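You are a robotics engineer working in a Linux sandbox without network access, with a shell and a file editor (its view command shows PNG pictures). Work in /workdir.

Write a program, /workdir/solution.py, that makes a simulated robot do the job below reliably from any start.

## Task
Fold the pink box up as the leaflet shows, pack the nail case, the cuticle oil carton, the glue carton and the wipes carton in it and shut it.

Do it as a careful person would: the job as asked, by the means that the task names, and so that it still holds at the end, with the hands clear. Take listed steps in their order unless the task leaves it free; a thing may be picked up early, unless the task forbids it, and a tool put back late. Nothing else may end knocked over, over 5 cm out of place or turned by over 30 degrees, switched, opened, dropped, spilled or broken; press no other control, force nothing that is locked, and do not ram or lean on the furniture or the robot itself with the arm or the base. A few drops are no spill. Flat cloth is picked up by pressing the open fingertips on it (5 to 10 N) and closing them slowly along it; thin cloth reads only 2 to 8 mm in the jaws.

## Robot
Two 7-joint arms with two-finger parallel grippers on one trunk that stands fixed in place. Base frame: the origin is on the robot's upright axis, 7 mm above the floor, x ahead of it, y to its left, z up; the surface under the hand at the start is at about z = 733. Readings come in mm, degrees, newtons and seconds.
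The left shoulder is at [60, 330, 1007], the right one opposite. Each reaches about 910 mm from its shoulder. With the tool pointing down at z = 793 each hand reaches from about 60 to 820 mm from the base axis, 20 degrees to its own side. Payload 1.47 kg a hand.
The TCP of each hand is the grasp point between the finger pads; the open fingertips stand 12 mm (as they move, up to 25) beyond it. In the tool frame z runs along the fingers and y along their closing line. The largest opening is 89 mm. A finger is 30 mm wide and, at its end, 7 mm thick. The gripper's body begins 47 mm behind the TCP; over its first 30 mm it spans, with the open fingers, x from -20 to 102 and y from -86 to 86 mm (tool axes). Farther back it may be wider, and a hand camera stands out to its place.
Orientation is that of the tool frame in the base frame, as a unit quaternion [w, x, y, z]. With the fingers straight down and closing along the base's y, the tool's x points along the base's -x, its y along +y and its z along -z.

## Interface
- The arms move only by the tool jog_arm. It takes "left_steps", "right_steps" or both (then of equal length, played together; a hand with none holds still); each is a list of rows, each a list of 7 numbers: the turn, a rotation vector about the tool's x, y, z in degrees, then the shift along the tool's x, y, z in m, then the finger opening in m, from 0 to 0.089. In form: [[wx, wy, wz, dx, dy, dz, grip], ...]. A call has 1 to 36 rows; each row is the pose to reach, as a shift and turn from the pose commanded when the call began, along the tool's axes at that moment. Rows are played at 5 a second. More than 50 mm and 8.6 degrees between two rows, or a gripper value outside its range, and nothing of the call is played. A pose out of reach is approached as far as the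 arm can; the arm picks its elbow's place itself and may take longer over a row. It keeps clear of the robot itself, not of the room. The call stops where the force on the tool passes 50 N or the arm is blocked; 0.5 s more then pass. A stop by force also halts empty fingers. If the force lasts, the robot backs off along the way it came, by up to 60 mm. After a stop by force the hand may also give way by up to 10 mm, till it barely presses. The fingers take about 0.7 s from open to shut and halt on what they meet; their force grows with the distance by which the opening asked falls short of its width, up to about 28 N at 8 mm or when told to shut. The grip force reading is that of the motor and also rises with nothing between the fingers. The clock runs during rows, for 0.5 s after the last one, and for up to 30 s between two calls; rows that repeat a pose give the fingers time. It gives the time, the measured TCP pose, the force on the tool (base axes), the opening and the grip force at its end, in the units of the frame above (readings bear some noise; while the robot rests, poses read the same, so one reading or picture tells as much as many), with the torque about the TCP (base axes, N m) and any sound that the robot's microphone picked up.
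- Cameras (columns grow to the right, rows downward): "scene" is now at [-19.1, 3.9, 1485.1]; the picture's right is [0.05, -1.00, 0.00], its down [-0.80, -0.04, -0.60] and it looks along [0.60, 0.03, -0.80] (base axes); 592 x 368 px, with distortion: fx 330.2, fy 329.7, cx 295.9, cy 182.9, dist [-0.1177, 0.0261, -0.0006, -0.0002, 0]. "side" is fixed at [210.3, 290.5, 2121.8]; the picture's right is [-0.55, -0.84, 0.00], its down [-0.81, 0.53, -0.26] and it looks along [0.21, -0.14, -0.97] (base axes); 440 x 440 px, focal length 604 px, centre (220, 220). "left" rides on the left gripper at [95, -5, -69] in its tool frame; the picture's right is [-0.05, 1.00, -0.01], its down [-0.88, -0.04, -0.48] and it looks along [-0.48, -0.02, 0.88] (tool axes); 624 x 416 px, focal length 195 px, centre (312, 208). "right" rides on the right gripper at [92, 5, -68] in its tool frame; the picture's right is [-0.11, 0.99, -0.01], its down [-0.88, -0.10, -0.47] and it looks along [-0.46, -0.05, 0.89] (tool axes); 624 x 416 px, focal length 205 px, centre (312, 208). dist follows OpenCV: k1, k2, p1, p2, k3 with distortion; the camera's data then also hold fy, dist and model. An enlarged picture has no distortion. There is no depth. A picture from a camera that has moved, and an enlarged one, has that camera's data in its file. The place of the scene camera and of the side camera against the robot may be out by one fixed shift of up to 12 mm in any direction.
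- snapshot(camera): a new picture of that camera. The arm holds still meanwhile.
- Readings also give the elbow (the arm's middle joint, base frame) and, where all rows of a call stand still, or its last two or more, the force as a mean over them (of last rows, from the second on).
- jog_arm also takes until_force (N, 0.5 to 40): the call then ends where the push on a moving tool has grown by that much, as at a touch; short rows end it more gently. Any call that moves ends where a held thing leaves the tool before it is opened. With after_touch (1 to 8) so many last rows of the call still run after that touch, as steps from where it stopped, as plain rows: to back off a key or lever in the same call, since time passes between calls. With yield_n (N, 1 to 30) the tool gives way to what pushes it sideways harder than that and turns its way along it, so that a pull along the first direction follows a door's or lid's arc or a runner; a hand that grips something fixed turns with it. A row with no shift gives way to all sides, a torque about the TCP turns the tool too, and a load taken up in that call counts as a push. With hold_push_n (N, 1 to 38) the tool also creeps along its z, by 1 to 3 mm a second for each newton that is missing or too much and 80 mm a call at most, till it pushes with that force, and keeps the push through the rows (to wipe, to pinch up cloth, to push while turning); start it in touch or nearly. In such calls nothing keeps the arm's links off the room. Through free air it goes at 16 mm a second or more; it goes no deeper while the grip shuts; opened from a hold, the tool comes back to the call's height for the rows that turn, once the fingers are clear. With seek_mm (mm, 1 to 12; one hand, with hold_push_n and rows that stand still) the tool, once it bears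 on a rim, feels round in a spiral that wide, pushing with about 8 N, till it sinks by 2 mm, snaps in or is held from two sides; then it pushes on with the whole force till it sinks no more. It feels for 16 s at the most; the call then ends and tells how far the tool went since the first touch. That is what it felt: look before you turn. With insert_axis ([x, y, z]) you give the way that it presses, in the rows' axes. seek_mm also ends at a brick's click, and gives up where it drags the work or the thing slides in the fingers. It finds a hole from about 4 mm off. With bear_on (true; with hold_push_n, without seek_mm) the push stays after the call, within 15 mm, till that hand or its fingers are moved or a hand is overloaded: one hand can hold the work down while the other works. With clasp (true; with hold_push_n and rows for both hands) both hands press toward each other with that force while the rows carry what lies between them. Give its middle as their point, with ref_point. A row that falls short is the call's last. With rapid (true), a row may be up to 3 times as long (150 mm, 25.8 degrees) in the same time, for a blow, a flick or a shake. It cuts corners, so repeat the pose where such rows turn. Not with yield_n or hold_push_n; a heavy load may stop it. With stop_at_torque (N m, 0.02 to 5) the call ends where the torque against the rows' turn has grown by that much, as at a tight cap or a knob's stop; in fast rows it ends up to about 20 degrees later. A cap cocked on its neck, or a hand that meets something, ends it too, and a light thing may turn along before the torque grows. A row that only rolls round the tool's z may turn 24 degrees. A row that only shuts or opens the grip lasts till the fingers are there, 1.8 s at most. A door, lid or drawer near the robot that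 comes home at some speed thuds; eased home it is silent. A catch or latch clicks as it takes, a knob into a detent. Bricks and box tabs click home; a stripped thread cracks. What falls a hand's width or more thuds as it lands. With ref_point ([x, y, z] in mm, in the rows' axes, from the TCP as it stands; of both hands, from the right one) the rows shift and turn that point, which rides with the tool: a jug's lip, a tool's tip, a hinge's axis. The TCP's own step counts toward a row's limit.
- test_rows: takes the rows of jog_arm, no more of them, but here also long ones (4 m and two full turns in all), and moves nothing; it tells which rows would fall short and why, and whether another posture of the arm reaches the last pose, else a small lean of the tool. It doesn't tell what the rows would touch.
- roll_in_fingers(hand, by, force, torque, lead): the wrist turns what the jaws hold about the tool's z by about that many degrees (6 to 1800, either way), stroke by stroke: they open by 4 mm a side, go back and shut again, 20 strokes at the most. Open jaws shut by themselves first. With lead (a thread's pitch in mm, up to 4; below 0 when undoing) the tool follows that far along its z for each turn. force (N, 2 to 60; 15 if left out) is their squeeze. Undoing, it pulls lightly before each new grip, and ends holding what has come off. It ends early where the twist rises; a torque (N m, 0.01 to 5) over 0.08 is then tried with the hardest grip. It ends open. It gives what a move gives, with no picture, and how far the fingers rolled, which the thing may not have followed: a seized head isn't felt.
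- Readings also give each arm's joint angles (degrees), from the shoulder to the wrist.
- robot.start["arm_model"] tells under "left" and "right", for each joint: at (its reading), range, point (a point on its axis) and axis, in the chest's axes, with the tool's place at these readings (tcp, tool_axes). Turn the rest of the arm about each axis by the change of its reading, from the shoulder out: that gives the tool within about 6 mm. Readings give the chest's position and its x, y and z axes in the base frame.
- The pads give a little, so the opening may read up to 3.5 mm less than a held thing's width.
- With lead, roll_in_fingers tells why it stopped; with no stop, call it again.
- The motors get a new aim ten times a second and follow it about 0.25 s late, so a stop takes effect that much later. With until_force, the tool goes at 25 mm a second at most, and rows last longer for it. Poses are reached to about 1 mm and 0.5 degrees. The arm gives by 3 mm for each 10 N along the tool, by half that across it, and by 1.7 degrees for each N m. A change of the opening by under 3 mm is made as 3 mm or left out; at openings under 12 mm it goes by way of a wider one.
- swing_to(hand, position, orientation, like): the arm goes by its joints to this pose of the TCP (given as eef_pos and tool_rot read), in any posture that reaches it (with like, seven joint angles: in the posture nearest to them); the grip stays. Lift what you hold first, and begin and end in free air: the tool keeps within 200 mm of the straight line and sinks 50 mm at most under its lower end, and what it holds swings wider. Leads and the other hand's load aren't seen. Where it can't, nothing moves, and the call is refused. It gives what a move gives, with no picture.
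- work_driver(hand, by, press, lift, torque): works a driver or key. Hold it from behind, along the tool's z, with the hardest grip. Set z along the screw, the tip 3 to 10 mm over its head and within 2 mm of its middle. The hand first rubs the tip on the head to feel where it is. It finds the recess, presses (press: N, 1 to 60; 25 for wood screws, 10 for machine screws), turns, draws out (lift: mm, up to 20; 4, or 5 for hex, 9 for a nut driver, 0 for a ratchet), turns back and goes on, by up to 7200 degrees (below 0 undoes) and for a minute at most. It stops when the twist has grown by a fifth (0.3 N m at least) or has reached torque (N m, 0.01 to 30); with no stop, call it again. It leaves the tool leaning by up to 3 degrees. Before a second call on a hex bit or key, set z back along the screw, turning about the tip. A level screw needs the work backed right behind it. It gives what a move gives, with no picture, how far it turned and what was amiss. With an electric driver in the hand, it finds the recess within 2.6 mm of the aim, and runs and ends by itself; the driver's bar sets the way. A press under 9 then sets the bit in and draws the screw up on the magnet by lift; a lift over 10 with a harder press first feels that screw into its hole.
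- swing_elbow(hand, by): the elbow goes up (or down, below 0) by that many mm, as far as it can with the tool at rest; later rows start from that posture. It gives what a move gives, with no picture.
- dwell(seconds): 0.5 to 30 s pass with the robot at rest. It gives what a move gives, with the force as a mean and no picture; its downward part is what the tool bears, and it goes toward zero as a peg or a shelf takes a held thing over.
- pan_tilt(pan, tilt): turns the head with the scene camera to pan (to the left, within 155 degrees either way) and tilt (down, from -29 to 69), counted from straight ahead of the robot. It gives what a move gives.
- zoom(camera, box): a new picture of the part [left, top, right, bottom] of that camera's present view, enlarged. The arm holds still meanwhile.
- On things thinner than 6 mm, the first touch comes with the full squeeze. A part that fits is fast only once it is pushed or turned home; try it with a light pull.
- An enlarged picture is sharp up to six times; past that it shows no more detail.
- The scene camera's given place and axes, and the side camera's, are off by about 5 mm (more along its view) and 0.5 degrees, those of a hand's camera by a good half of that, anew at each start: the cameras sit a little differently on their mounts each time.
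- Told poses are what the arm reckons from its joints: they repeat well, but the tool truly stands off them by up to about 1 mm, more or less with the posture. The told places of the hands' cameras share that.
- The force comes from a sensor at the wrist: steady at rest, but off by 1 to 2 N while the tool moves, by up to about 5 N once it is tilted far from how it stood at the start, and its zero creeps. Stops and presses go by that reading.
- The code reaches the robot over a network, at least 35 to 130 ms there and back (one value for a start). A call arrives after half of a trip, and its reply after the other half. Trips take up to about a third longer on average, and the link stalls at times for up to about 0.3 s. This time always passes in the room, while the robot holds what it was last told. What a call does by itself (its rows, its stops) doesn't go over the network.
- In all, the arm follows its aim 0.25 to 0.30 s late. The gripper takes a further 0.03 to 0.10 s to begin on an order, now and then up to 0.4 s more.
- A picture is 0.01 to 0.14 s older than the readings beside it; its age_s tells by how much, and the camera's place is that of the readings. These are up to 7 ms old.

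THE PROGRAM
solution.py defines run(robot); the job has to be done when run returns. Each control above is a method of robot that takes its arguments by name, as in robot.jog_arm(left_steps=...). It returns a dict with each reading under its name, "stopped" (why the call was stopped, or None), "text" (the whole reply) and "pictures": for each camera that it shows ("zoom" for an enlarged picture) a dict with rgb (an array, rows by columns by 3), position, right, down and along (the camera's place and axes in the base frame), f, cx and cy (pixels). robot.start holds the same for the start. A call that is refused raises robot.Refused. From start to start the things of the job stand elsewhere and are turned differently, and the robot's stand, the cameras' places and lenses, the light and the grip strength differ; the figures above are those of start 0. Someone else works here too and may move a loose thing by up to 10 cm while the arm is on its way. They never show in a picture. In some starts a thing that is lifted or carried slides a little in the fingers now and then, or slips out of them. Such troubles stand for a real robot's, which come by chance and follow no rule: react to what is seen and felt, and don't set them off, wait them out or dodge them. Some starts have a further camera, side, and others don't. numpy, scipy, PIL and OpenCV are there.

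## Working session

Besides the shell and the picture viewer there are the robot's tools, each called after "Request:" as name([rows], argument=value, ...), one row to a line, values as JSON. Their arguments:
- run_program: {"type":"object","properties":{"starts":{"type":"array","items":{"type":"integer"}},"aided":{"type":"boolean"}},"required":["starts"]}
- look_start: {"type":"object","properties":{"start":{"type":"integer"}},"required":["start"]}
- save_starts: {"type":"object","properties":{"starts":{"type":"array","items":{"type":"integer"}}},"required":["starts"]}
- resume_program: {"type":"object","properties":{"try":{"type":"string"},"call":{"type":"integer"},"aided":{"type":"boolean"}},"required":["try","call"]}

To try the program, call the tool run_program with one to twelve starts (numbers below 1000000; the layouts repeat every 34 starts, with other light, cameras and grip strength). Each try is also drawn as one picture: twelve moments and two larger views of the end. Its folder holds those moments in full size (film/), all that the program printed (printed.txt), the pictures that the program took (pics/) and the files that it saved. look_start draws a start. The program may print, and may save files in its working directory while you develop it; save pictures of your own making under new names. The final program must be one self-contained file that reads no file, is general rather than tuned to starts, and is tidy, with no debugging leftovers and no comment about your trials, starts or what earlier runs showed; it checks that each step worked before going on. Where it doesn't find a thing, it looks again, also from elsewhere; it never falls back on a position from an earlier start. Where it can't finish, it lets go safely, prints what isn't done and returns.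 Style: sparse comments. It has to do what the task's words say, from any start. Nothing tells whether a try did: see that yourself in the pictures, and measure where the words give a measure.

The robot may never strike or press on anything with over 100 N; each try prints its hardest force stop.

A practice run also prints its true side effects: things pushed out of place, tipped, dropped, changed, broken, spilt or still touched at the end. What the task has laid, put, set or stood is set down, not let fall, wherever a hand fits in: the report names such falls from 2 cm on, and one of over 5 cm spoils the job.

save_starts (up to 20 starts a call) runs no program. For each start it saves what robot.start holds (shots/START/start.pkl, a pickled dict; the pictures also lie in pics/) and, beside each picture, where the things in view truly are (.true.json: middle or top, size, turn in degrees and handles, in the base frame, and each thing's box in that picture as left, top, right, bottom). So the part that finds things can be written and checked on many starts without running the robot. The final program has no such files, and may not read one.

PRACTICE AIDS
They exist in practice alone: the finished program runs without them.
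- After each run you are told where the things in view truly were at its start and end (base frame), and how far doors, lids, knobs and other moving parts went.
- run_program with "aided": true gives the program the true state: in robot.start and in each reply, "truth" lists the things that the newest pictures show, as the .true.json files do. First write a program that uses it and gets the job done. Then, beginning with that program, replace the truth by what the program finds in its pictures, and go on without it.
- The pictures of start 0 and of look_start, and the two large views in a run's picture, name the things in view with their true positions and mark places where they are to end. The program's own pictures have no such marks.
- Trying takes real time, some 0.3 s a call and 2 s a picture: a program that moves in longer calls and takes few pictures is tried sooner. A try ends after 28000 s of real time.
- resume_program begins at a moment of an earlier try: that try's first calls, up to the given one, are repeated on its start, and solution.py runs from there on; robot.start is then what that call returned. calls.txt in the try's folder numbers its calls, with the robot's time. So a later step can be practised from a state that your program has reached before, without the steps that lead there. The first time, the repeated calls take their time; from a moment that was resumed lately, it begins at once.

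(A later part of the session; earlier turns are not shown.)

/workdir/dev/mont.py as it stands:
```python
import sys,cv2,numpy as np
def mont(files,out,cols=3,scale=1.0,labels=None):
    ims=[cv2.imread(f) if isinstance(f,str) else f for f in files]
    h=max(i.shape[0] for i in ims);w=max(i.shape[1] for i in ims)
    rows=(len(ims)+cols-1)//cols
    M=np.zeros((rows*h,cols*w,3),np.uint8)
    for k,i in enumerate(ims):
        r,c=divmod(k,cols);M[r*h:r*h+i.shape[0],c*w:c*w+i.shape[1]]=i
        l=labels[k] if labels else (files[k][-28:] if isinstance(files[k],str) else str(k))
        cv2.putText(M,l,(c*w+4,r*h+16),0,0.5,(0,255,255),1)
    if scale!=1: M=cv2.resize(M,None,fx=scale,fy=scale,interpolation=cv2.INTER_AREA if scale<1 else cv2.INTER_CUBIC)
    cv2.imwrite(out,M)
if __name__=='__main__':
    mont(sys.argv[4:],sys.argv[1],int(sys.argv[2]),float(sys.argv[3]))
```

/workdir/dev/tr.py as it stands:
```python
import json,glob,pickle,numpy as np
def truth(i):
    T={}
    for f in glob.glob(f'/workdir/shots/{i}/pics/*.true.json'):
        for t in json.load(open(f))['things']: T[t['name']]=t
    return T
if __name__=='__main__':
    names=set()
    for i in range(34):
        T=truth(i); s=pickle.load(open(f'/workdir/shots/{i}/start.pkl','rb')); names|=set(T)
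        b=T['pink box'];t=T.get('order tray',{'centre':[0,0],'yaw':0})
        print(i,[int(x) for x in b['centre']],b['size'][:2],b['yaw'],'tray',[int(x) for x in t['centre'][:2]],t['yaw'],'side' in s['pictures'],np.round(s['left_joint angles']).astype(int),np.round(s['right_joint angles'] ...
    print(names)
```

```bash
cd /workdir && cat src/8_lid.py src/dev_rec.py
```

```text
class Lid(Walls):
    LENGTH, FLAP = FLAP_V - LID_V, FLAP_END - FLAP_V

    @staticmethod
    def on_lid(back, lid, along, flap=0, beyond=0):
        """A point on the outer face of the lid, or of its flap."""
        def ray(angle):
            return vec(0, *sincos(angle)[::-1])

        point = vec(0, WALL_V, 1.5) + 48 * ray(back) + along * ray(back + lid) - 1.5 * ray(back + lid + 90)
        return point + beyond * ray(back + lid + flap)

    def behind_lid(self, point, lean, overlap=0):
        """The open hand with its rear pad at this point."""
        R = self.box.R @ rot(X, -lean) @ frame(-Z, X)
        return self.box.at(*point) - R @ vec(0, -OPEN / 2, tip(OPEN) - overlap), R, OPEN

    def hook(self, point):
        hand, (p, R, _) = self.left, self.behind_lid(point, 40, 14)
        hand.fly(*hand.chain.ease(p + 30 * self.box.v + 70 * Z, R, OPEN), over=p[2] + 70)
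        hand.move(15, (p + 30 * self.box.v, R), (p,))

    def astride(self, back, s, roll, opening, spot, along, slant=12, dip=0):
        """The hand that comes along the lid from its free end, one finger on either face.

        The inner corner of the outside pad is at `spot`, counted from the hinge of wing s
        outwards and towards the lid's inner face. The hand rolls about that hinge.
        """
        box, u = self.box, s * X
        _, d, n = rot(X, back).T
        corner = vec(0, WALL_V, 1.5) + (48 + along) * d + (WING_U + spot[0]) * u + spot[1] * n
        _, d, n = rot(X, back + dip).T
        sin, cos = sincos(roll)
        across, wide = sin * u + cos * n, cos * u - sin * n
        sin, cos = sincos(slant)
        z, wide = -cos * d - sin * wide, cos * wide - sin * d
        gap = max(opening, CARD)
        return box.at(*corner + PAD * wide + gap / 2 * across - tip(gap) * z), box.R @ frame(z, s * wide), opening

    def amid_lid(self, back, opening, along=165, depth=-1.5, dip=0):
        return self.astride(back, 1, 0, opening, (-WING_U - PAD, depth), along, 0, dip)

    def look_at_lid(self):
        angles = (0, 0), (10, 1), (22, 1), (35, 1), (50, 1), (42, 25), (42, 50), (65, 55), (87, 60), (87, 78), (87, 92)
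        self.eyes.look({}, *({'back': back, 'lid': lid} for back, lid in angles))

    def raise_lid(self):
        """Fold up the back wall. The lid springs back, so it stays leaning on a finger."""
        hand, spot = self.left, (0, 40, CARD)
        if self.lid_in_hand:
            return
        if self.pinned != (self.right, spot):
            self.unpin()
        hand.fly(*hand.chain.ease(self.box.at(0, 250, 260), frame(-Z, self.box.u), OPEN), over=self.height(260))
        self.look_at_lid()
        self.pin(self.right, spot, 0.72, 28)
        back, lid, flap = (self.box.angles[name] for name in ('back', 'lid', 'flap'))

        def edge(angle):
            return self.on_lid(angle, lid, self.LENGTH, flap, self.FLAP * (flap < 12))

        if back < 5:
            pose, back = self.walk_under(hand, 1, FLAP_END - WALL_V, 5, 7), 25
            hand.move(20, *[pose(5, 6, -5, roll) for roll in (14, 7, 0)],
                      *[pose(5 + 2 * k, 6 - 0.6 * k, k / 2 - 5, 0, lean=4 * k) for k in range(1, 11)])
        else:
            back = max(5, back - 7)
            self.hook(edge(back))
        hand.move(20, *[self.behind_lid(edge(angle), 40, 14) for angle in np.arange(back + 3, 50, 4)],
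                  12, self.amid_lid(54, OPEN), self.amid_lid(58, 50),
                  30, *[self.amid_lid(angle, 50) for angle in range(60, 96, 5)])
        self.rig.wait(3)
        hand.move(20, self.amid_lid(88, 50), self.amid_lid(80, 50))
        self.eyes.look({'back': 76, 'lid': 5}, {'back': 30}, {'back': 12}, {'back': 0})
        self.expect('back', 65, 90)
        for name in [('wing', -1), ('wing', 1), 'flap'] * bool(self.retries):
            self.eyes.look({}, *({name: angle} for angle in (0, 25, 50, 72, 92)))
        self.lid_in_hand = True

    @staticmethod
    def on_wing(angle, radius, off=1.5):
        sin, cos = sincos(angle)
        return vec(radius * cos + off * sin, radius * sin - off * cos)

    def turn_wing(self, s):
        """Pinch the flat wing and turn it in as far as the fingers can go."""
        hand, start = self.left, self.box.angles['wing', s]

        def pose(angle, opening=0, back=80, radius=10):
            return self.astride(back, s, -angle, opening, self.on_wing(angle, radius), 136)

        hand.move(15, self.astride(80, s, 0, 50, (0, -1.5), 162), *[pose(start, opening) for opening in (30, 15, 0, 0)])
        if not 1.5 < hand.opening < 6:
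            raise Failed('the wing is not between the fingers')
        hand.move(*map(pose, (*np.arange(start, 95, 7), 99, 99, 99, *range(99, 49, -7))))
        hand.move(10, pose(50, 0, 72), pose(50, 0, 64), pose(50, 16, 64), (), hand.chain.ease(*pose(50, 16, 64, 52)))
        self.eyes.box = self.box.folded({('wing', s): 51, 'back': 30, 'lid': 1})
        self.lid_in_hand = False

    def wing(self, s):
        """Squeeze the wing flat against the lid, so that it springs back to a right angle."""
        hand, name = self.left, ('wing', s)
        self.raise_lid()
        if self.box.angles[name] < 30:
            self.turn_wing(s)
            self.raise_lid()
        if self.box.angles[name] > 86:
            return

        def pose(opening, u, along, slant=18):
            return self.astride(80, s, 0, opening, (u, -1.5), along, slant)

        def pinching(angle, opening=None):
            far = self.on_wing(angle, 31)
            near = vec(min(-8, far[0]), -1.5)
            return self.astride(80, s, heading((far - near)[::-1]), opening or norm(far - near), near, 143)

        for gap in (14, 13, 12):
            first = max(self.box.angles[name], 47) - 15
            hand.move(15, pose(50, -9, 165, 12), pose(50, -9, 143), 5, pose(56, -9, 143),
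                      pinching(first, 56), (), pinching(first), (), *map(pinching, np.arange(110, first, -9)[::-1]))
            if norm(hand.force) > 10:
                raise Failed('the finger is caught on the wing')
            hand.move(pinching(120), 4, *[pose(opening, -33, 142) for opening in (27, 23, 19, gap, gap)])
            self.rig.wait(3)
            hand.move(3, pose(30, -33, 142), 6, pose(50, -26, 165), pose(50, -45, 165, 0))
            self.eyes.look(*({name: angle} for angle in (91, 78, 62, 46, 28, 0)))
            if not 30 < self.box.angles[name] < 86:
                break
        self.expect(name, 83, 103)

    def flap(self):
        """Crease the flap only part of the way: its spring is what keeps the lid shut."""
        hand = self.left
        self.raise_lid()

        def pose(angle, opening=0, radius=14, depth=-1.5, back=35):
            sin, cos = sincos(angle)
            return self.amid_lid(back, opening, self.LENGTH + radius * cos - depth * sin, radius * sin + depth * cos, angle)

        start = self.box.angles['flap']
        hand.move(20, *[self.amid_lid(back, 50) for back in range(80, 49, -5)],
                  8, *[pose(start, opening, back=50) for opening in (30, 15, 0, 0)])
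        if not 1.5 < hand.opening < 6:
            raise Failed('the flap is not between the fingers')
        hand.move(*[pose(a, back=max(35, 50 - (a - start) / 3)) for a in np.linspace(start, 105, 16)[1:]])
        hand.move(15, *map(pose, range(98, 55, -7)), pose(56, 25, depth=-12), (), pose(56, 25, 70, -12))
        self.lid_in_hand = False
        self.eyes.look(*({'back': back, 'lid': 1, 'flap': flap} for flap in (54, 30) for back in (34, 28, 41)))
        self.expect('flap', 44, 70)

    def shut(self):
        """Push the lid over with the rear finger, and tuck in the flap with the other."""
        hand = self.left
        self.park()
        self.look_at_lid()
        self.pin(self.right, (50, -90, 51), 1.2, 33)
        rest, creased = self.box.angles['back'], self.box.angles['lid']

        def pose(angle, along, lean, upright=90, overlap=0):
            back = min(angle - creased, upright)
            return self.behind_lid(self.on_lid(back, angle - back, along) - PAD * X, lean, overlap)

        def pushing(angle):
            if angle <= 50:
                return pose(angle, self.LENGTH, 40, overlap=14)
            return pose(angle, np.interp(angle, [50, 120, 148], [159, 153, 128]), np.interp(angle, [50, 105], [42, 2]))

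        def tucking(angle, tilt, flap):
            sin, cos = sincos(tilt)
            depth, end = OPEN * sin - 1.5, 40 * vec(*sincos(flap))
            beyond = end[1] - (depth - end[0]) * sin / cos if depth > end[0] else depth * end[1] / end[0]
            along = self.LENGTH + 1.6 + beyond - OPEN * cos
            return pose(angle, along, 180 - angle - tilt, np.interp(angle, [148, 180], [86, 88]))

        start = rest + creased
        if start < 50:
            self.hook(self.on_lid(rest, creased, self.LENGTH) - PAD * X)
        else:
            hand.fly(*pushing(min(start, 150) - 12), over=self.height(290))
        hand.move(*map(pushing, np.arange(min(start, 140), 148, 4)))
        for stage in ((148, 28, 50), (148, 34, 66), (148, 38, 82), (148, 40, 100), (150, 33, 102),
                      (153, 27, 104), (157, 21, 108), (163, 15, 116), (167, 15, 116), (170, 15, 114)):
            hand.move(5, tucking(*stage), turn=3)
            if norm(hand.force) > 15:
                raise Failed('the lid jams')
        hand.move(5, *[pose(angle, 88, 0, 88) for angle in (173, 177, 181)], (), (), turn=3)
        hand.move(10, (hand.aim[0] + 10 * Z,), (hand.aim[0] + 100 * Z + 100 * self.box.v,))
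        self.unpin()
        self.stand_by(self.right, 0, -190)
        self.rig.wait(8)
        self.eyes.box = self.box.folded({'back': 87, 'lid': 93, 'flap': 86})
        self.look_at_lid()
        if self.box.angles['back'] + self.box.angles['lid'] < 177.5:
            raise Failed('the lid came up again')


# ---------------------------------------------------------------- packing

class Packing(Bench):
    LIFT = 62 * Z

    def __init__(self, robot):
        super().__init__(robot)
        self.items = things_to_pack()

    def views_round(self, point, span, *hands):
        corners = point + lifted(grid((-span, span), (-span, span)), 0)
        views = [self.eyes.scene] + [self.eyes.snapshot(hand.name) for hand in hands]
        return [self.eyes.zoom(view, corners) for view in views]

    def find_items(self, first):
        """Look for one item, all over the table if need be, then for the others round it."""
        self.unpin()
        self.park(50 * (self.retries % 3) * vec(-1, -1, 0))
        spots = [vec(560, y, self.height(0)) for y in (-150, 250, -500)]
        if not any(first.locate(self.views_round(spot, 260, *self.rig.hands), spot, 330, 2)
                   for spot in [first.centre] * (first.centre is not None) + spots):
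            raise Failed(f'the {first.name} is nowhere in sight')
        views = self.views_round(first.centre, 200 + 30 * self.retries, *self.rig.hands)
        for item in self.items:
            if not item.packed and not item.locate(views, first.centre, 300, 2) and item.centre is None:
                raise Failed(f'the {item.name} is nowhere in sight')

    def draw_near(self):
        """Slide the box towards the items until the right hand can reach into all of it."""
        box, hand, table = self.box, self.right, self.table
        shifts = lifted(grid(range(-150, 51, 10), range(-250, 1, 10)).reshape(-1, 2), 0)
        rim = lifted(grid(np.linspace(-90, 90, 9), np.linspace(-95, 135, 9)), 0).reshape(-1, 3) @ box.R.T + box.origin
        swept = rim + shifts[:, None] * np.linspace(0.2, 1, 8)[:, None, None, None]
        room = np.min([table.clearance(swept) - 22] + [item.distance(swept) - 45 for item in self.items], (0, 1, 3))
        room = np.minimum(room, table.inside(swept[-1]).min(1) - min(15, table.inside(rim).min()))
        stretch = hand.chain.stretch(box.at(35, 48, 35) + shifts, frame(-Z, X))
        shift = shifts[(np.maximum(stretch + 20, 0) + 0.2 * norm(shifts) - 20 * np.minimum(room, 0)).argmin()]
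        if norm(shift) < 25:
            return
        self.step_aside(self.left)
        R = box.R @ frame(vec(0, 0.72, -1), X)
        p = box.at(0, 0, CARD) - lowest(R)
        hand.fly(p + 30 * Z, R, 0, over=self.height(105))
        if norm(self.eyes.look().box.origin - box.origin) > 10:
            raise Failed('the box was moved')
        press = hand.give @ Z * -14
        hand.move(15, (p + 6 * Z,), (), 5, (p + press,), (), 8, (p + press + shift,), (), (),
                  (p + shift + 3 * Z,), 20, (p + shift + 90 * Z,))
        self.eyes.box = Box(box.origin + shift, box.yaw, box.angles)
        self.eyes.look()

    def step_aside(self, hand):
        spot = vec(520, 520 if hand is self.left else -420, 1130)
        if norm(hand.pos - spot) > 20:
            hand.fly(spot, frame(vec(0.4, 0, -1), X), over=self.height(150))

    def plan_carry(self, item):
        """Choose the hand and its orientations at the item and at the item's place in the box."""
        slot, options = self.box.at(*item.slot[:2], 0), []
        for hand, flip, turn, pitch in itertools.product(self.rig.hands, (0, 180), (0, 180), range(-39, 40, 3)):
            grasp = rot(Z, flip) @ frame(-Z, X) @ rot(Y, pitch)
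            cost = abs(pitch) + 8 * (hand is self.left)
            for p, yaw in ((item.centre, item.yaw), (slot, self.box.yaw + item.slot[2] + turn)):
                R = rot(Z, yaw) @ grasp
                cost += 5 * max(0, hand.chain.stretch(p + 90 * Z - 17 * R[:, 2], R) - 3)
                cost += (wrap(heading(R[:, 0]) - heading(p - hand.chain.shoulder)) / 60) ** 2
            options.append((cost, hand, grasp, turn))
        return min(options, key=lambda option: option[0])[1:]

    def grasp_at(self, item, R):
        """The TCP that has the fingers on both long sides of the item, clear of its neighbours."""
        x, y = rot(Z, item.yaw).T[:2]
        shifts = np.arange(-15, 16, 3)
        across = (item.width / 2 + vec(6, 16)) * [[-1], [1]]
        fingers = item.centre + grid((-PAD, 0, PAD), across.ravel()).reshape(-1, 2) @ (x, y) + shifts[:, None, None] * x
        room = np.min([other.distance(fingers) for other in self.items if other is not item], (0, 2))
        shift = shifts[(np.minimum(room, 2) - 0.1 * abs(shifts)).argmax()]
        p = item.centre + shift * x - (tip(item.width) - 7) * R[:, 2]
        return vec(*p[:2], self.height(8) - tip(item.width) * R[2, 2] + PAD * abs(R[2, 0]))

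    def sight(self, item, hand, span=140):
        if not item.locate(self.views_round(item.centre, span - 30, hand), item.centre, span):
            raise Failed(f'the {item.name} is not where it was expected')

    def pick(self, item):
        for _ in range(5):
            hand, grasp, turn = self.plan_carry(item)
            self.step_aside(self.left if hand is self.right else self.right)
            R, centre, yaw = rot(Z, item.yaw) @ grasp, item.centre, item.yaw
            hand.fly(self.grasp_at(item, R) + 55 * Z, R, item.width + 12, over=self.height(110))
< truncated lines 290-371 >
...ped:',r['stopped'][:260])
    def __getattr__(s,name):
        def f(**kw):
            r=getattr(s.r,name)(**kw); s.n+=1; s.put(name,kw,r); return r
        return f
NAMES={'left side':('side',-1),'right side':('side',1),'left back ear':('ear',-1,1),'right back ear':('ear',1,1),'left front ear':('ear',-1,-1),'right front ear':('ear',1,-1),'front wall':'front','wall top':'top','inner wall':'inner','back wall':'back','lid':'lid','left lid wing':('wing',-1),'right lid wing':('wing',1),'lid flap':'flap'}
SH=lambda k:''.join(w[0] for w in k.upper().split()) if ' ' in k else 'LID'
_look=Eyes.look
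def look(s,*g):
    t=time.process_time(); old=s.box; fit=_look(s,*g); r=s.rig.robot; b=s.box; T=r.T.get('pink box')
    a=' '.join(f"{SH(k)}={b.angles[n]:.0f}"+(f"/{r.T['pink box '+k]['now']:.0f}" if 'pink box '+k in r.T else '') for k,n in NAMES.items() if abs(b.angles[n]-old.angles[n])>2.5)
    e=(b.origin+1.5*Z-T['centre'],round(float(b.yaw-T['yaw']),1)) if T else (b.origin,round(float(b.yaw),1))
    bad=fit.support()<.42 or (T and (abs(e[0]).max()>2.5 or abs(e[1])>1.2))
    if a or bad or norm(b.origin-old.origin)>2.5: log(f' look#{r.n}'+' BAD'*bool(bad)+' MOVED'*bool(norm(b.origin-old.origin)>28),*e,f'moved {norm(b.origin-old.origin):.0f} sup {fit.support():.2f} cpu {time.process_time()-t:.1f}',a)
    return fit
Eyes.look=look
_loc=Item.locate
def locate(s,views,around,span,needed=1):
    ok=_loc(s,views,around,span,needed); t=REC.T.get(s.name)
    if ok and t:
        e=np.r_[(s.centre-t['centre'])@rot(Z,s.yaw)[:,:2],wrap(s.yaw-t['yaw']-90*(s.name[0]=='n'),180),s.length-max(t['size'][:2]),s.width-min(t['size'][:2])]
        if abs(e*(1,1,1,.4,.7)).max()>(3 if span<200 else 8): log(f' see#{REC.n}',s.name[:4],e)
    return ok
Item.locate=locate
_att=Job.attempt
def attempt(s,step,*a):
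    k=[(x[1],x[2:]) for x in s.steps()].index((step,a)); n=REC.n; e=s.eyes
    log(f"== {step.__name__}{[getattr(x,'name',x) for x in a] or ''} #{n} t{s.rig.reply['time_s']:.0f}",*[int(v) for v in (*s.box.origin[:2],s.box.yaw)]*(step.__name__ in('slide','raise_lid','shut')))
    if k>1: pickle.dump(dict(k=k,start={x:s.rig.robot.start[x] for x in('arm_model',)},cams={x:(c.error,c.white) for x,c in e.cameras.items()},box=(s.box.origin,s.box.yaw,s.box.angles),scene=e.scene.data,table={**s.table.__dict__,'room':np.float16(s.table.room)},
        pinned=s.pinned and (s.pinned[0].name,s.pinned[1]),lid=s.lid_in_hand,settled=e.settled,hands=[(h.aim,h.press) for h in s.rig.hands],items=[{x:y for x,y in i.__dict__.items() if x in('centre','yaw','length','width','packed')} for i in s.items],T=REC.T),open(f'state{n}.pkl','wb'))
    return _att(s,step,*a)
Job.attempt=attempt
_pr=print
def print(*a,**k): _pr(*a,**k) if k else log('!!',*a)
def resumed(robot,path,n):
    S=pickle.load(open(path,'rb')); robot.start.update(S['start']); robot.start['pictures']={'scene':S['scene']}; j=Job(REC); e=j.eyes; REC.n=n; REC.T={**S['T'],**REC.T}
    for x,c in e.cameras.items(): c.error,c.white=S['cams'][x]
    e.box=Box(*S['box']); e.scene=e.view('scene',S['scene']); j.table=Table.__new__(Table); j.table.__dict__=S['table']; j.table.room=np.float32(j.table.room); j.lid_in_hand=S['lid']; e.settled=S.get('settled',set())
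    if S['k']>9: e.settle({'front':89.5,'top':82,'inner':97})
    j.pinned=S['pinned'] and (getattr(j,S['pinned'][0]),S['pinned'][1])
    for h,x in zip(j.rig.hands,S['hands']): h.aim,h.press=x
    for i,x in zip(j.items,S['items']): i.__dict__.update(x)
    return j,S['k']
RESUME=UPTO=None
def run(robot):
    global REC
    if RESUME and 'left_eef_pos' not in robot.start: robot.start.update(robot.dwell(seconds=0.5)); extra=1
    else: extra=0
    REC=Rec(robot)
    j,k=resumed(robot,f'/workdir/runs/{RESUME[0]}/state{RESUME[1]}.pkl',RESUME[1]+extra) if RESUME else (Job(REC),0)
    j.do(j.steps()[k:UPTO and k+UPTO])
def begin(robot,tr,state,n):
    global REC
    if 'left_eef_pos' not in robot.start: robot.start.update(robot.dwell(seconds=0.5)); n+=1
    REC=Rec(robot); j,k=resumed(robot,f'/workdir/runs/{tr}/state{state}.pkl',n); T=REC.T
    if state!=n:
        j.eyes.box=Box(vec(*T['pink box']['centre'][:2],j.box.origin[2]),T['pink box']['yaw'],{**j.box.angles,**{v:T['pink box '+x]['now'] for x,v in NAMES.items() if 'pink box '+x in T}})
        for h in j.rig.hands: h.aim=(h.pos,h.R,h.opening*(h.opening>5))
    return j
def st(j,m,*k): log(m,*[f"{h.name[0]} {np.int32(j.box.local(h.pos).round())} g{h.opening:.0f}/{float(h.read('gripper_force')):.0f} F{np.int32((h.force@j.box.R).round())}" for h in j.rig.hands],*['%.0f'%REC.T['pink box '+x]['now'] for x in k])
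```

```bash
cd /workdir && sed -n 285,360p src/8_lid.py; head -22 src/dev_rec.py; cat dev/ed.py; cat dev/pl.py; cat dev/ro.py; cat dev/s.py
```

```text
        for _ in range(5):
            hand, grasp, turn = self.plan_carry(item)
            self.step_aside(self.left if hand is self.right else self.right)
            R, centre, yaw = rot(Z, item.yaw) @ grasp, item.centre, item.yaw
            hand.fly(self.grasp_at(item, R) + 55 * Z, R, item.width + 12, over=self.height(110))
            self.sight(item, hand, 170)
            item.yaw = yaw + wrap(item.yaw - yaw, 180)
            if norm(item.centre - centre) < 12 and abs(item.yaw - yaw) < 10:
                break
        else:
            raise Failed(f'the {item.name} keeps moving')
        R = rot(Z, item.yaw) @ grasp
        p = self.grasp_at(item, R)
        hand.move(15, (p + 32 * Z, R, item.width + 12), ())
        if hand.move(4, (p,), until_force=4):
            if hand.pos[2] > p[2] + 4:
                raise Failed(f'a finger met something above the {item.name}')
            hand.shift(2 * Z)
        opening = item.width + 2
        while hand.read('gripper_force') < 5 or opening > item.width:
            opening -= 3.2
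            if opening < item.width - 12:
                raise Failed(f'the {item.name} is not between the fingers')
            hand.move((None, None, opening), ())
        hand.loaded = True
        return hand, turn

    def set_down(self, hand, p):
        """Lower the held item until it rests, and let go if that is about at p."""
        hand.move(12, (p + 35 * Z,), ())
        hand.move(3, (p - 8 * Z,), until_force=3)
        if hand.pos[2] > p[2] + 11:
            raise Failed('the item met something on its way down')
        hand.release()
        hand.move(12, (p + self.LIFT,), 30, hand.chain.ease(p + 1.5 * self.LIFT, hand.aim[1]))

    def carry(self, item, hand, turn):
        source, R, _ = hand.aim

        def placing():
            spin = rot(Z, self.box.yaw + item.slot[2] + turn - item.yaw)
            return self.box.at(*item.slot[:2], 0) + spin @ (source - item.centre), spin @ R

        try:
            hand.shift(self.LIFT, 12)
            for _ in range(3):
                p, Q = placing()
                hand.move(25, *hand.route(p + self.LIFT, Q))
                self.eyes.look()
                if norm(placing()[0] - p) < 2.5:
                    break
            self.set_down(hand, placing()[0])
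        except Failed:
            if hand.loaded:
                hand.fly(source + self.LIFT, R, over=(source + self.LIFT)[2])
                self.set_down(hand, source)
            raise
        item.centre = self.box.at(*item.slot[:2], 0)
        self.sight(item, hand, 100)

    def lies_well(self, item):
        """Whether the item is clear of the wings and the flap and, at first, also in its own place."""
        u, v, _ = self.box.local(item.corners()).T
        in_place = norm(vec(u.mean(), v.mean()) - item.slot[:2]) < 9
        return abs(u).max() < 78 and -68 < v.min() < v.max() < 87 and (in_place or self.retries > 2)

    def pack(self, item):
        if self.retries:
            self.find_items(item)
        self.eyes.look()
        if self.retries < 4 or not self.lies_well(item):
            self.carry(item, *self.pick(item))
        if not self.lies_well(item):
            raise Failed(f'the {item.name} does not lie in its place')
        item.packed = True

import pickle,time
np.set_printoptions(precision=1,suppress=True,linewidth=200)
_log=open('log.txt','w')
def log(*a): print(*a,file=_log,flush=True)
class Rec:
    def __init__(s,robot):
        s.r=robot; s.start=robot.start; s.Refused=robot.Refused; s.f=open('rec.pkl','wb'); s.T={}; s.fresh={}; s.n=0; s.put('start',{},s.start)
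    def put(s,name,kw,r):
        r['n']=s.n; pickle.dump((name,kw,r),s.f); s.f.flush()
        if r.get('truth'): s.fresh={t['name']:t for t in r['truth']}; s.T.update(s.fresh)
        if r.get('stopped'): log('  stopped:',r['stopped'][:260])
    def __getattr__(s,name):
        def f(**kw):
            r=getattr(s.r,name)(**kw); s.n+=1; s.put(name,kw,r); return r
        return f
NAMES={'left side':('side',-1),'right side':('side',1),'left back ear':('ear',-1,1),'right back ear':('ear',1,1),'left front ear':('ear',-1,-1),'right front ear':('ear',1,-1),'front wall':'front','wall top':'top','inner wall':'inner','back wall':'back','lid':'lid','left lid wing':('wing',-1),'right lid wing':('wing',1),'lid flap':'flap'}
SH=lambda k:''.join(w[0] for w in k.upper().split()) if ' ' in k else 'LID'
_look=Eyes.look
def look(s,*g):
    t=time.process_time(); old=s.box; fit=_look(s,*g); r=s.rig.robot; b=s.box; T=r.T.get('pink box')
    a=' '.join(f"{SH(k)}={b.angles[n]:.0f}"+(f"/{r.T['pink box '+k]['now']:.0f}" if 'pink box '+k in r.T else '') for k,n in NAMES.items() if abs(b.angles[n]-old.angles[n])>2.5)
def sub(f,a,b):
    f='/workdir/src/'+f; s=open(f).read(); assert s.count(a)>=1,(f,a); open(f,'w').write(s.replace(a,b,1))
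def between(f,a,b,new):
    f='/workdir/src/'+f; s=open(f).read(); i=s.index(a); j=s.index(b,i) if b else len(s); open(f,'w').write(s[:i]+new+s[j:])
exec(open('/workdir/dev/off.py').read())
ims=[];L=[]
for tag in sys.argv[1:]:
    d=sorted(glob.glob(f'/workdir/runs/{tag}*'))[0]
    eyes,V=calibrated(tag); eyes.box=Box(V[0].true.origin,V[0].true.yaw); tb=Table(V[2:6],eyes.box); pl=Planner(eyes.rig,tb,eyes.box)
    im,l=showplan(eyes,V[1:],tb,pl,3.2); ims.append(im); L.append(tag[-2:]+l); print(tag,l,tb.normal,tb.edge)
mont(ims,'v/a.png',2,1.2,L)
import sys,pickle,glob,re,numpy as np
for d in sorted(sum([glob.glob('/workdir/runs/'+a+'*') for a in sys.argv[1:]],[])):
    L=open(d+'/log.txt').read(); m=re.search(r'== roll_over #(\d+)',L)
    if not m: continue
    a=int(m[1]); f=open(d+'/rec.pkl','rb'); T={}; out=[]
    while True:
        try: n,kw,r=pickle.load(f)
        except EOFError: break
        T={**T,**{t['name'][9:]:t.get('now') for t in r.get('truth',[])}}
        if r['n']>a+10: break
        if r['n']>=a-5 and n=='jog_arm': out.append('%.0f,%.0f,%.0f g%.0f F%.0f%s'%(T['front wall'],T['wall top'],T['inner wall'],r['right_opening'],np.linalg.norm(r['right_wrist_force']),'*'*''.join(re.findall('heard:.*',r['text'])).count('click')))
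    print(d[-8:],' | '.join(out))
# compact summary of the last N runs: only troubles, with their step
import sys,glob,re
for d in sorted(glob.glob('/workdir/runs/'+sys.argv[1]+'*')):
    out=[]; step=''; shown=None
    try: L=open(d+'/log.txt').read().splitlines()
    except OSError: L=[]
    for l in L:
        l=re.sub(r' +',' ',l).replace('[ ','[').replace(' ]',']').strip()
        if l.startswith('=='): step=l[3:].replace("'",'').replace(' carton',''); continue
        if l.startswith('!!') or ('BAD' in l and 'survey' not in step) or 'MOVED' in l or l.startswith('see') or (l.startswith('stopped') and 'left the tool' not in l and 'changed by as' not in l):
            if 'packed and shut' in l: out.append('OK '+step.split()[-1]); continue
            if step!=shown: out.append('\n  '+step+':'); shown=step
            out.append(re.sub(r' cpu [\d.]+','',l.replace('!! Trouble:','!'))[:110]+' |')
    P=open(d+'/printed.txt').read().strip().splitlines()
    print(d.split('/')[-1],*out,*['\n   '+p[:150] for p in P[-8:]])
```

```bash
cd /workdir && cat dev/off.py; ls dev; ls runs | tail -32 | tr '\n' ' '; nproc
```

```text
import sys,time,pickle,glob,os; os.environ['OMP_NUM_THREADS']='1'; sys.path.insert(0,'/workdir/dev')
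from tr import truth
from mont import mont
for f in sorted(glob.glob('/workdir/src/[0-9]_*.py')): exec(compile(open(f).read(),f,'exec'))
np.set_printoptions(precision=1,suppress=True,linewidth=200)
def load(d):
    out=[]; f=open(d+'/rec.pkl','rb')
    while True:
        try: out.append(pickle.load(f))
        except EOFError: return out
class Fake:
    Refused=KeyError
    def __init__(s,start): s.start=start
def views_of(d,upto=None):
    rec=load(d); rig=Rig(Fake(rec[0][2])); eyes=Eyes(rig); V=[]; T={}
    for i,(n,kw,r) in enumerate(rec[:upto]):
        if 'left_eef_pos' in r: rig.reply=r
        T={**T,**{t['name']:t for t in r.get('truth',[])}}
        if n in('snapshot','zoom'):
            v=eyes.view(kw['camera'],list(r['pictures'].values())[0]); v.T=T; v.i=i; v.kind=n; v.reply=rig.reply; V.append(v)
    return eyes,V,rec
def draw(fit,k=2):
    ims=[]; fr=fit.box.frames()
    for view,_,number,marks,pixels,out in fit.sets:
        im=cv2.resize(view.data['rgb'][...,::-1].copy(),None,fx=k,fy=k,interpolation=cv2.INTER_CUBIC)
        n,m,_=fit.box.borders(view.eye,list(PANELS))
        for p in view.project(fit.box.place(n,m,fr)):
            if abs(p).max()<3000: cv2.circle(im,tuple(((p+.5)*k).astype(int).tolist()),1,(255,0,0),-1)
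        q=view.project(fit.box.place(number,marks,fr))
        for p,e in zip(pixels,((q-pixels)*out).sum(1)): cv2.circle(im,tuple(((p+.5)*k).astype(int).tolist()),1,(0,200,0) if abs(e)<2.5 else (0,255,255),-1)
        ims.append(im)
    return ims
def shot(i):
    S=pickle.load(open(f'/workdir/shots/{i}/start.pkl','rb')); eyes=Eyes(Rig(Fake(S))); e,o,y=pickle.load(open('/workdir/dev/cal.pkl','rb'))[i]
    for c,x in zip(eyes.cameras.values(),e): c.error=x
    eyes.box=Box(o,y); return eyes,[eyes.view(k,S['pictures'][k]) for k in eyes.cameras]
def surveyed(d):
    eyes,V,rec=views_of(d); st=int(d.split('start')[1]); T=truth(st%34)['pink box']; T=V[0].T.get('pink box',T)
    eyes.box=Fit(Box(vec(*T['centre'])-Z*1.5,T['yaw']),V[1:11],PANELS,cameras=list(eyes.cameras.values()),reaches=(25,15,7,3)).box
    return eyes,V
def showplan(eyes,V,tb,pl,k=4.):
    xs,ys=np.arange(950,150,-k),np.arange(950,-450,-k); P=lifted(grid(xs,ys),eyes.box.origin[2]); v=V[0]
    im=np.uint8(v.sample(v.rgb,v.project(P)))[...,::-1].copy(); im[tb.clearance(P)<=0]=(0,0,255); im[abs(tb.inside(P))<k*.6]=(0,255,0)
    px=lambda p:np.int32(np.stack([(950-p[...,1])/k,(950-p[...,0])/k],-1)); path=[eyes.box]+pl.path; ok=pl.gain<5
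    if not ok:
        for b in path[::3]:
            for q in px(lifted(pl.rim[::2],0)@b.R.T+b.origin): cv2.circle(im,tuple(q.tolist()),0,(255,255,0))
        cv2.polylines(im,[px(c) for c in path[-1].corners()],True,(255,0,0))
    g=path[-1]; b=eyes.box
    return im,'%s c%.0f>%.0f toll%.0f %d,%d,%d'%('ok' if ok else '',pl.judge(b.at(0,80,0)[:2],b.yaw)[1],pl.judge(g.at(0,80,0)[:2],g.yaw)[1],max([0]+[pl.judge(p.at(0,80,0)[:2],p.yaw)[0] for p in path[2:]]),*g.origin[:2],g.yaw)
NAMES={'left side':('side',-1),'right side':('side',1),'left back ear':('ear',-1,1),'right back ear':('ear',1,1),'left front ear':('ear',-1,-1),'right front ear':('ear',1,-1),'front wall':'front','wall top':'top','inner wall':'inner','back wall':'back','lid':'lid','left lid wing':('wing',-1),'right lid wing':('wing',1),'lid flap':'flap'}
def calibrated(tag):
    """views of a run with the run's own calibration; each has .n, .true (Box)"""
    d=sorted(glob.glob(f'/workdir/runs/{tag}*'))[0]; S=pickle.load(open(sorted(glob.glob(d+'/state*.pkl'),key=os.path.getmtime)[0],'rb')); rec=load(d)
    rig=Rig(Fake({**rec[0][2],**S['start']})); eyes=Eyes(rig); eyes.box=Box(*S['box']); V=[]; T=S['T']
    for x,c in eyes.cameras.items(): c.error,c.white=S['cams'][x]
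    for i,(n,kw,r) in enumerate(rec):
        if 'left_eef_pos' in r: rig.reply=r
        T={**T,**{t['name']:t for t in r.get('truth',[])}}
        if n in('snapshot','zoom'):
            v=eyes.view(kw['camera'],list(r['pictures'].values())[0]); v.T=T; v.n=r['n']; v.kind=n[0]+kw['camera'][0]; V.append(v)
            if T: v.true=Box(vec(*T['pink box']['centre'][:2],eyes.box.origin[2]),T['pink box']['yaw'],{'base':0,**{p:T['pink box '+x]['now'] if 'pink box '+x in T else 0 for x,p in NAMES.items()}})
    return eyes,V
def looks(V): return [V[i:i+3] for i in range(len(V)) if [v.kind for v in V[i:i+3]]==['zs','sl','sr']]
aimchk.py
cal.pkl
calls.py
col.py
dry.py
e1.py
e2.py
e3.py
e4.py
e5.py
e6.py
e7.py
e8.py
ed.py
f1.py
f1d.py
f2.py
f3.py
film.py
j.py
l.sh
lib.py
m.py
mk.sh
mont.py
off.py
pl.py
plans.pkl
plans.py
rect.py
ro.py
s.py
ti.py
ti2.py
top.py
tr.py
z.sh
051_start16 052_start16 053_start16 054_start16 055_start16 056_start16 057_start16 058_start24 058_start27 058_start7 058_start9 059_start27 059_start9 060_start11 060_start24 061_start11 062_start11 063_start11 064_start11 065_start34 065_start35 065_start36 065_start37 065_start38 065_start39 066_start41 066_start43 066_start56 066_start58 066_start59 066_start61 067_start37 2
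```

```bash
cd /workdir && cat dev/plans.py; cat dev/dry.py; ls -la dev/plans.pkl; python3 dev/pl.py 066_start41 066_start43 066_start56 066_start58 066_start59 066_start61
```

```text
exec(open('/workdir/dev/off.py').read())
out={}
for i in range(34):
    eyes,V=shot(i); tb=Table(V,eyes.box); pl=Planner(eyes.rig,tb,eyes.box); b=eyes.box if pl.gain<5 or not pl.path else pl.path[-1]
    out[i]=(b.origin,b.yaw)
pickle.dump(out,open('/workdir/dev/plans.pkl','wb'))
exec(open('/workdir/dev/off.py').read())
class Dry:
    Refused=KeyError
    def __init__(s,S): s.start=S; s.r=dict(S); s.r['stopped']=None; s.r['text']=''; s.rows=0; s.worst=-999
    def jog_arm(s,**kw):
        for h in('left','right'):
            if h+'_steps' in kw:
                W=np.vstack([np.zeros(7),kw[h+'_steps']]); assert len(W)<=37 and np.isfinite(W).all()
                p=vec(*s.r[h+'_eef_pos']); R=Rotation.from_quat(np.roll(s.r[h+'_tool_rot'],-1)).as_matrix()
                for w in W[1:]: s.worst=max(s.worst,getattr(job,h).chain.stretch(p+R@w[3:6]*1000,R@rotvec(w[:3])))
                s.r=dict(s.r); s.r[h+'_eef_pos']=p+R@w[3:6]*1000; s.r[h+'_tool_rot']=np.roll(Rotation.from_matrix(R@rotvec(w[:3])).as_quat(),1); s.r[h+'_opening']=max(3,w[6]*1000); s.r[h+'_gripper_force']=9
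                s.r[h+'_joint angles']=getattr(job,h).chain.solve(s.r[h+'_eef_pos'],R@rotvec(w[:3])); s.r[h+'_wrist_force']=3*job.box.v
        s.rows+=len(W)+1.5; return s.r
    def dwell(s,seconds): s.rows+=seconds*5; return s.r
i=int(sys.argv[1]); eyes,V=shot(i); rb=Dry(eyes.rig.robot.start); job=Job(rb); job.table=Table(V,eyes.box); job.eyes.box=Box(*pickle.load(open('/workdir/dev/plans.pkl','rb'))[i])
def look(s,*g): s.box=s.box.folded(g[0] if g else {}); return s
Eyes.look=look; Hand.meet_edge=lambda s,p,*a:(s.move((p,)),0*X)[1]; Job.views_round=lambda s,*a:V
def sight(s,item,hand,span):
    if span==100: item.yaw=s.box.yaw+item.slot[2]
Job.sight=sight; Hand.give=property(lambda s:np.eye(3)*.05)
for t,f,*a in job.steps()[2:]:
    rb.rows=0; rb.worst=-999
    try: f(*a); e=''
    except Failed as x: e=x
    print(t[:28],'%.0fs'%(rb.rows/5),'%.0f'%rb.worst,e,*[job.box.origin]*('to the' in t),end=' | ')
-rw-r--r-- 1 agent agent 2819 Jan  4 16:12 dev/plans.pkl
066_start41  c196>56 toll6 617,194,20 [ 0.8 -0.6] 245.8270199561423
066_start43  c203>43 toll3 406,380,5 [1.  0.2] 365.3895178043821
066_start56  c281>55 toll24 440,390,0 [1.  0.1] 354.1417142261514
066_start58  c70>11 toll1 496,321,-10 [1.  0.2] 395.45451354904424
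066_start59  c437>20 toll1 523,310,-5 [1.  0.2] 431.8452695878659
066_start61  c1123>0 toll9 486,151,-10 [ 1. -0.] 305.6467895623123
```

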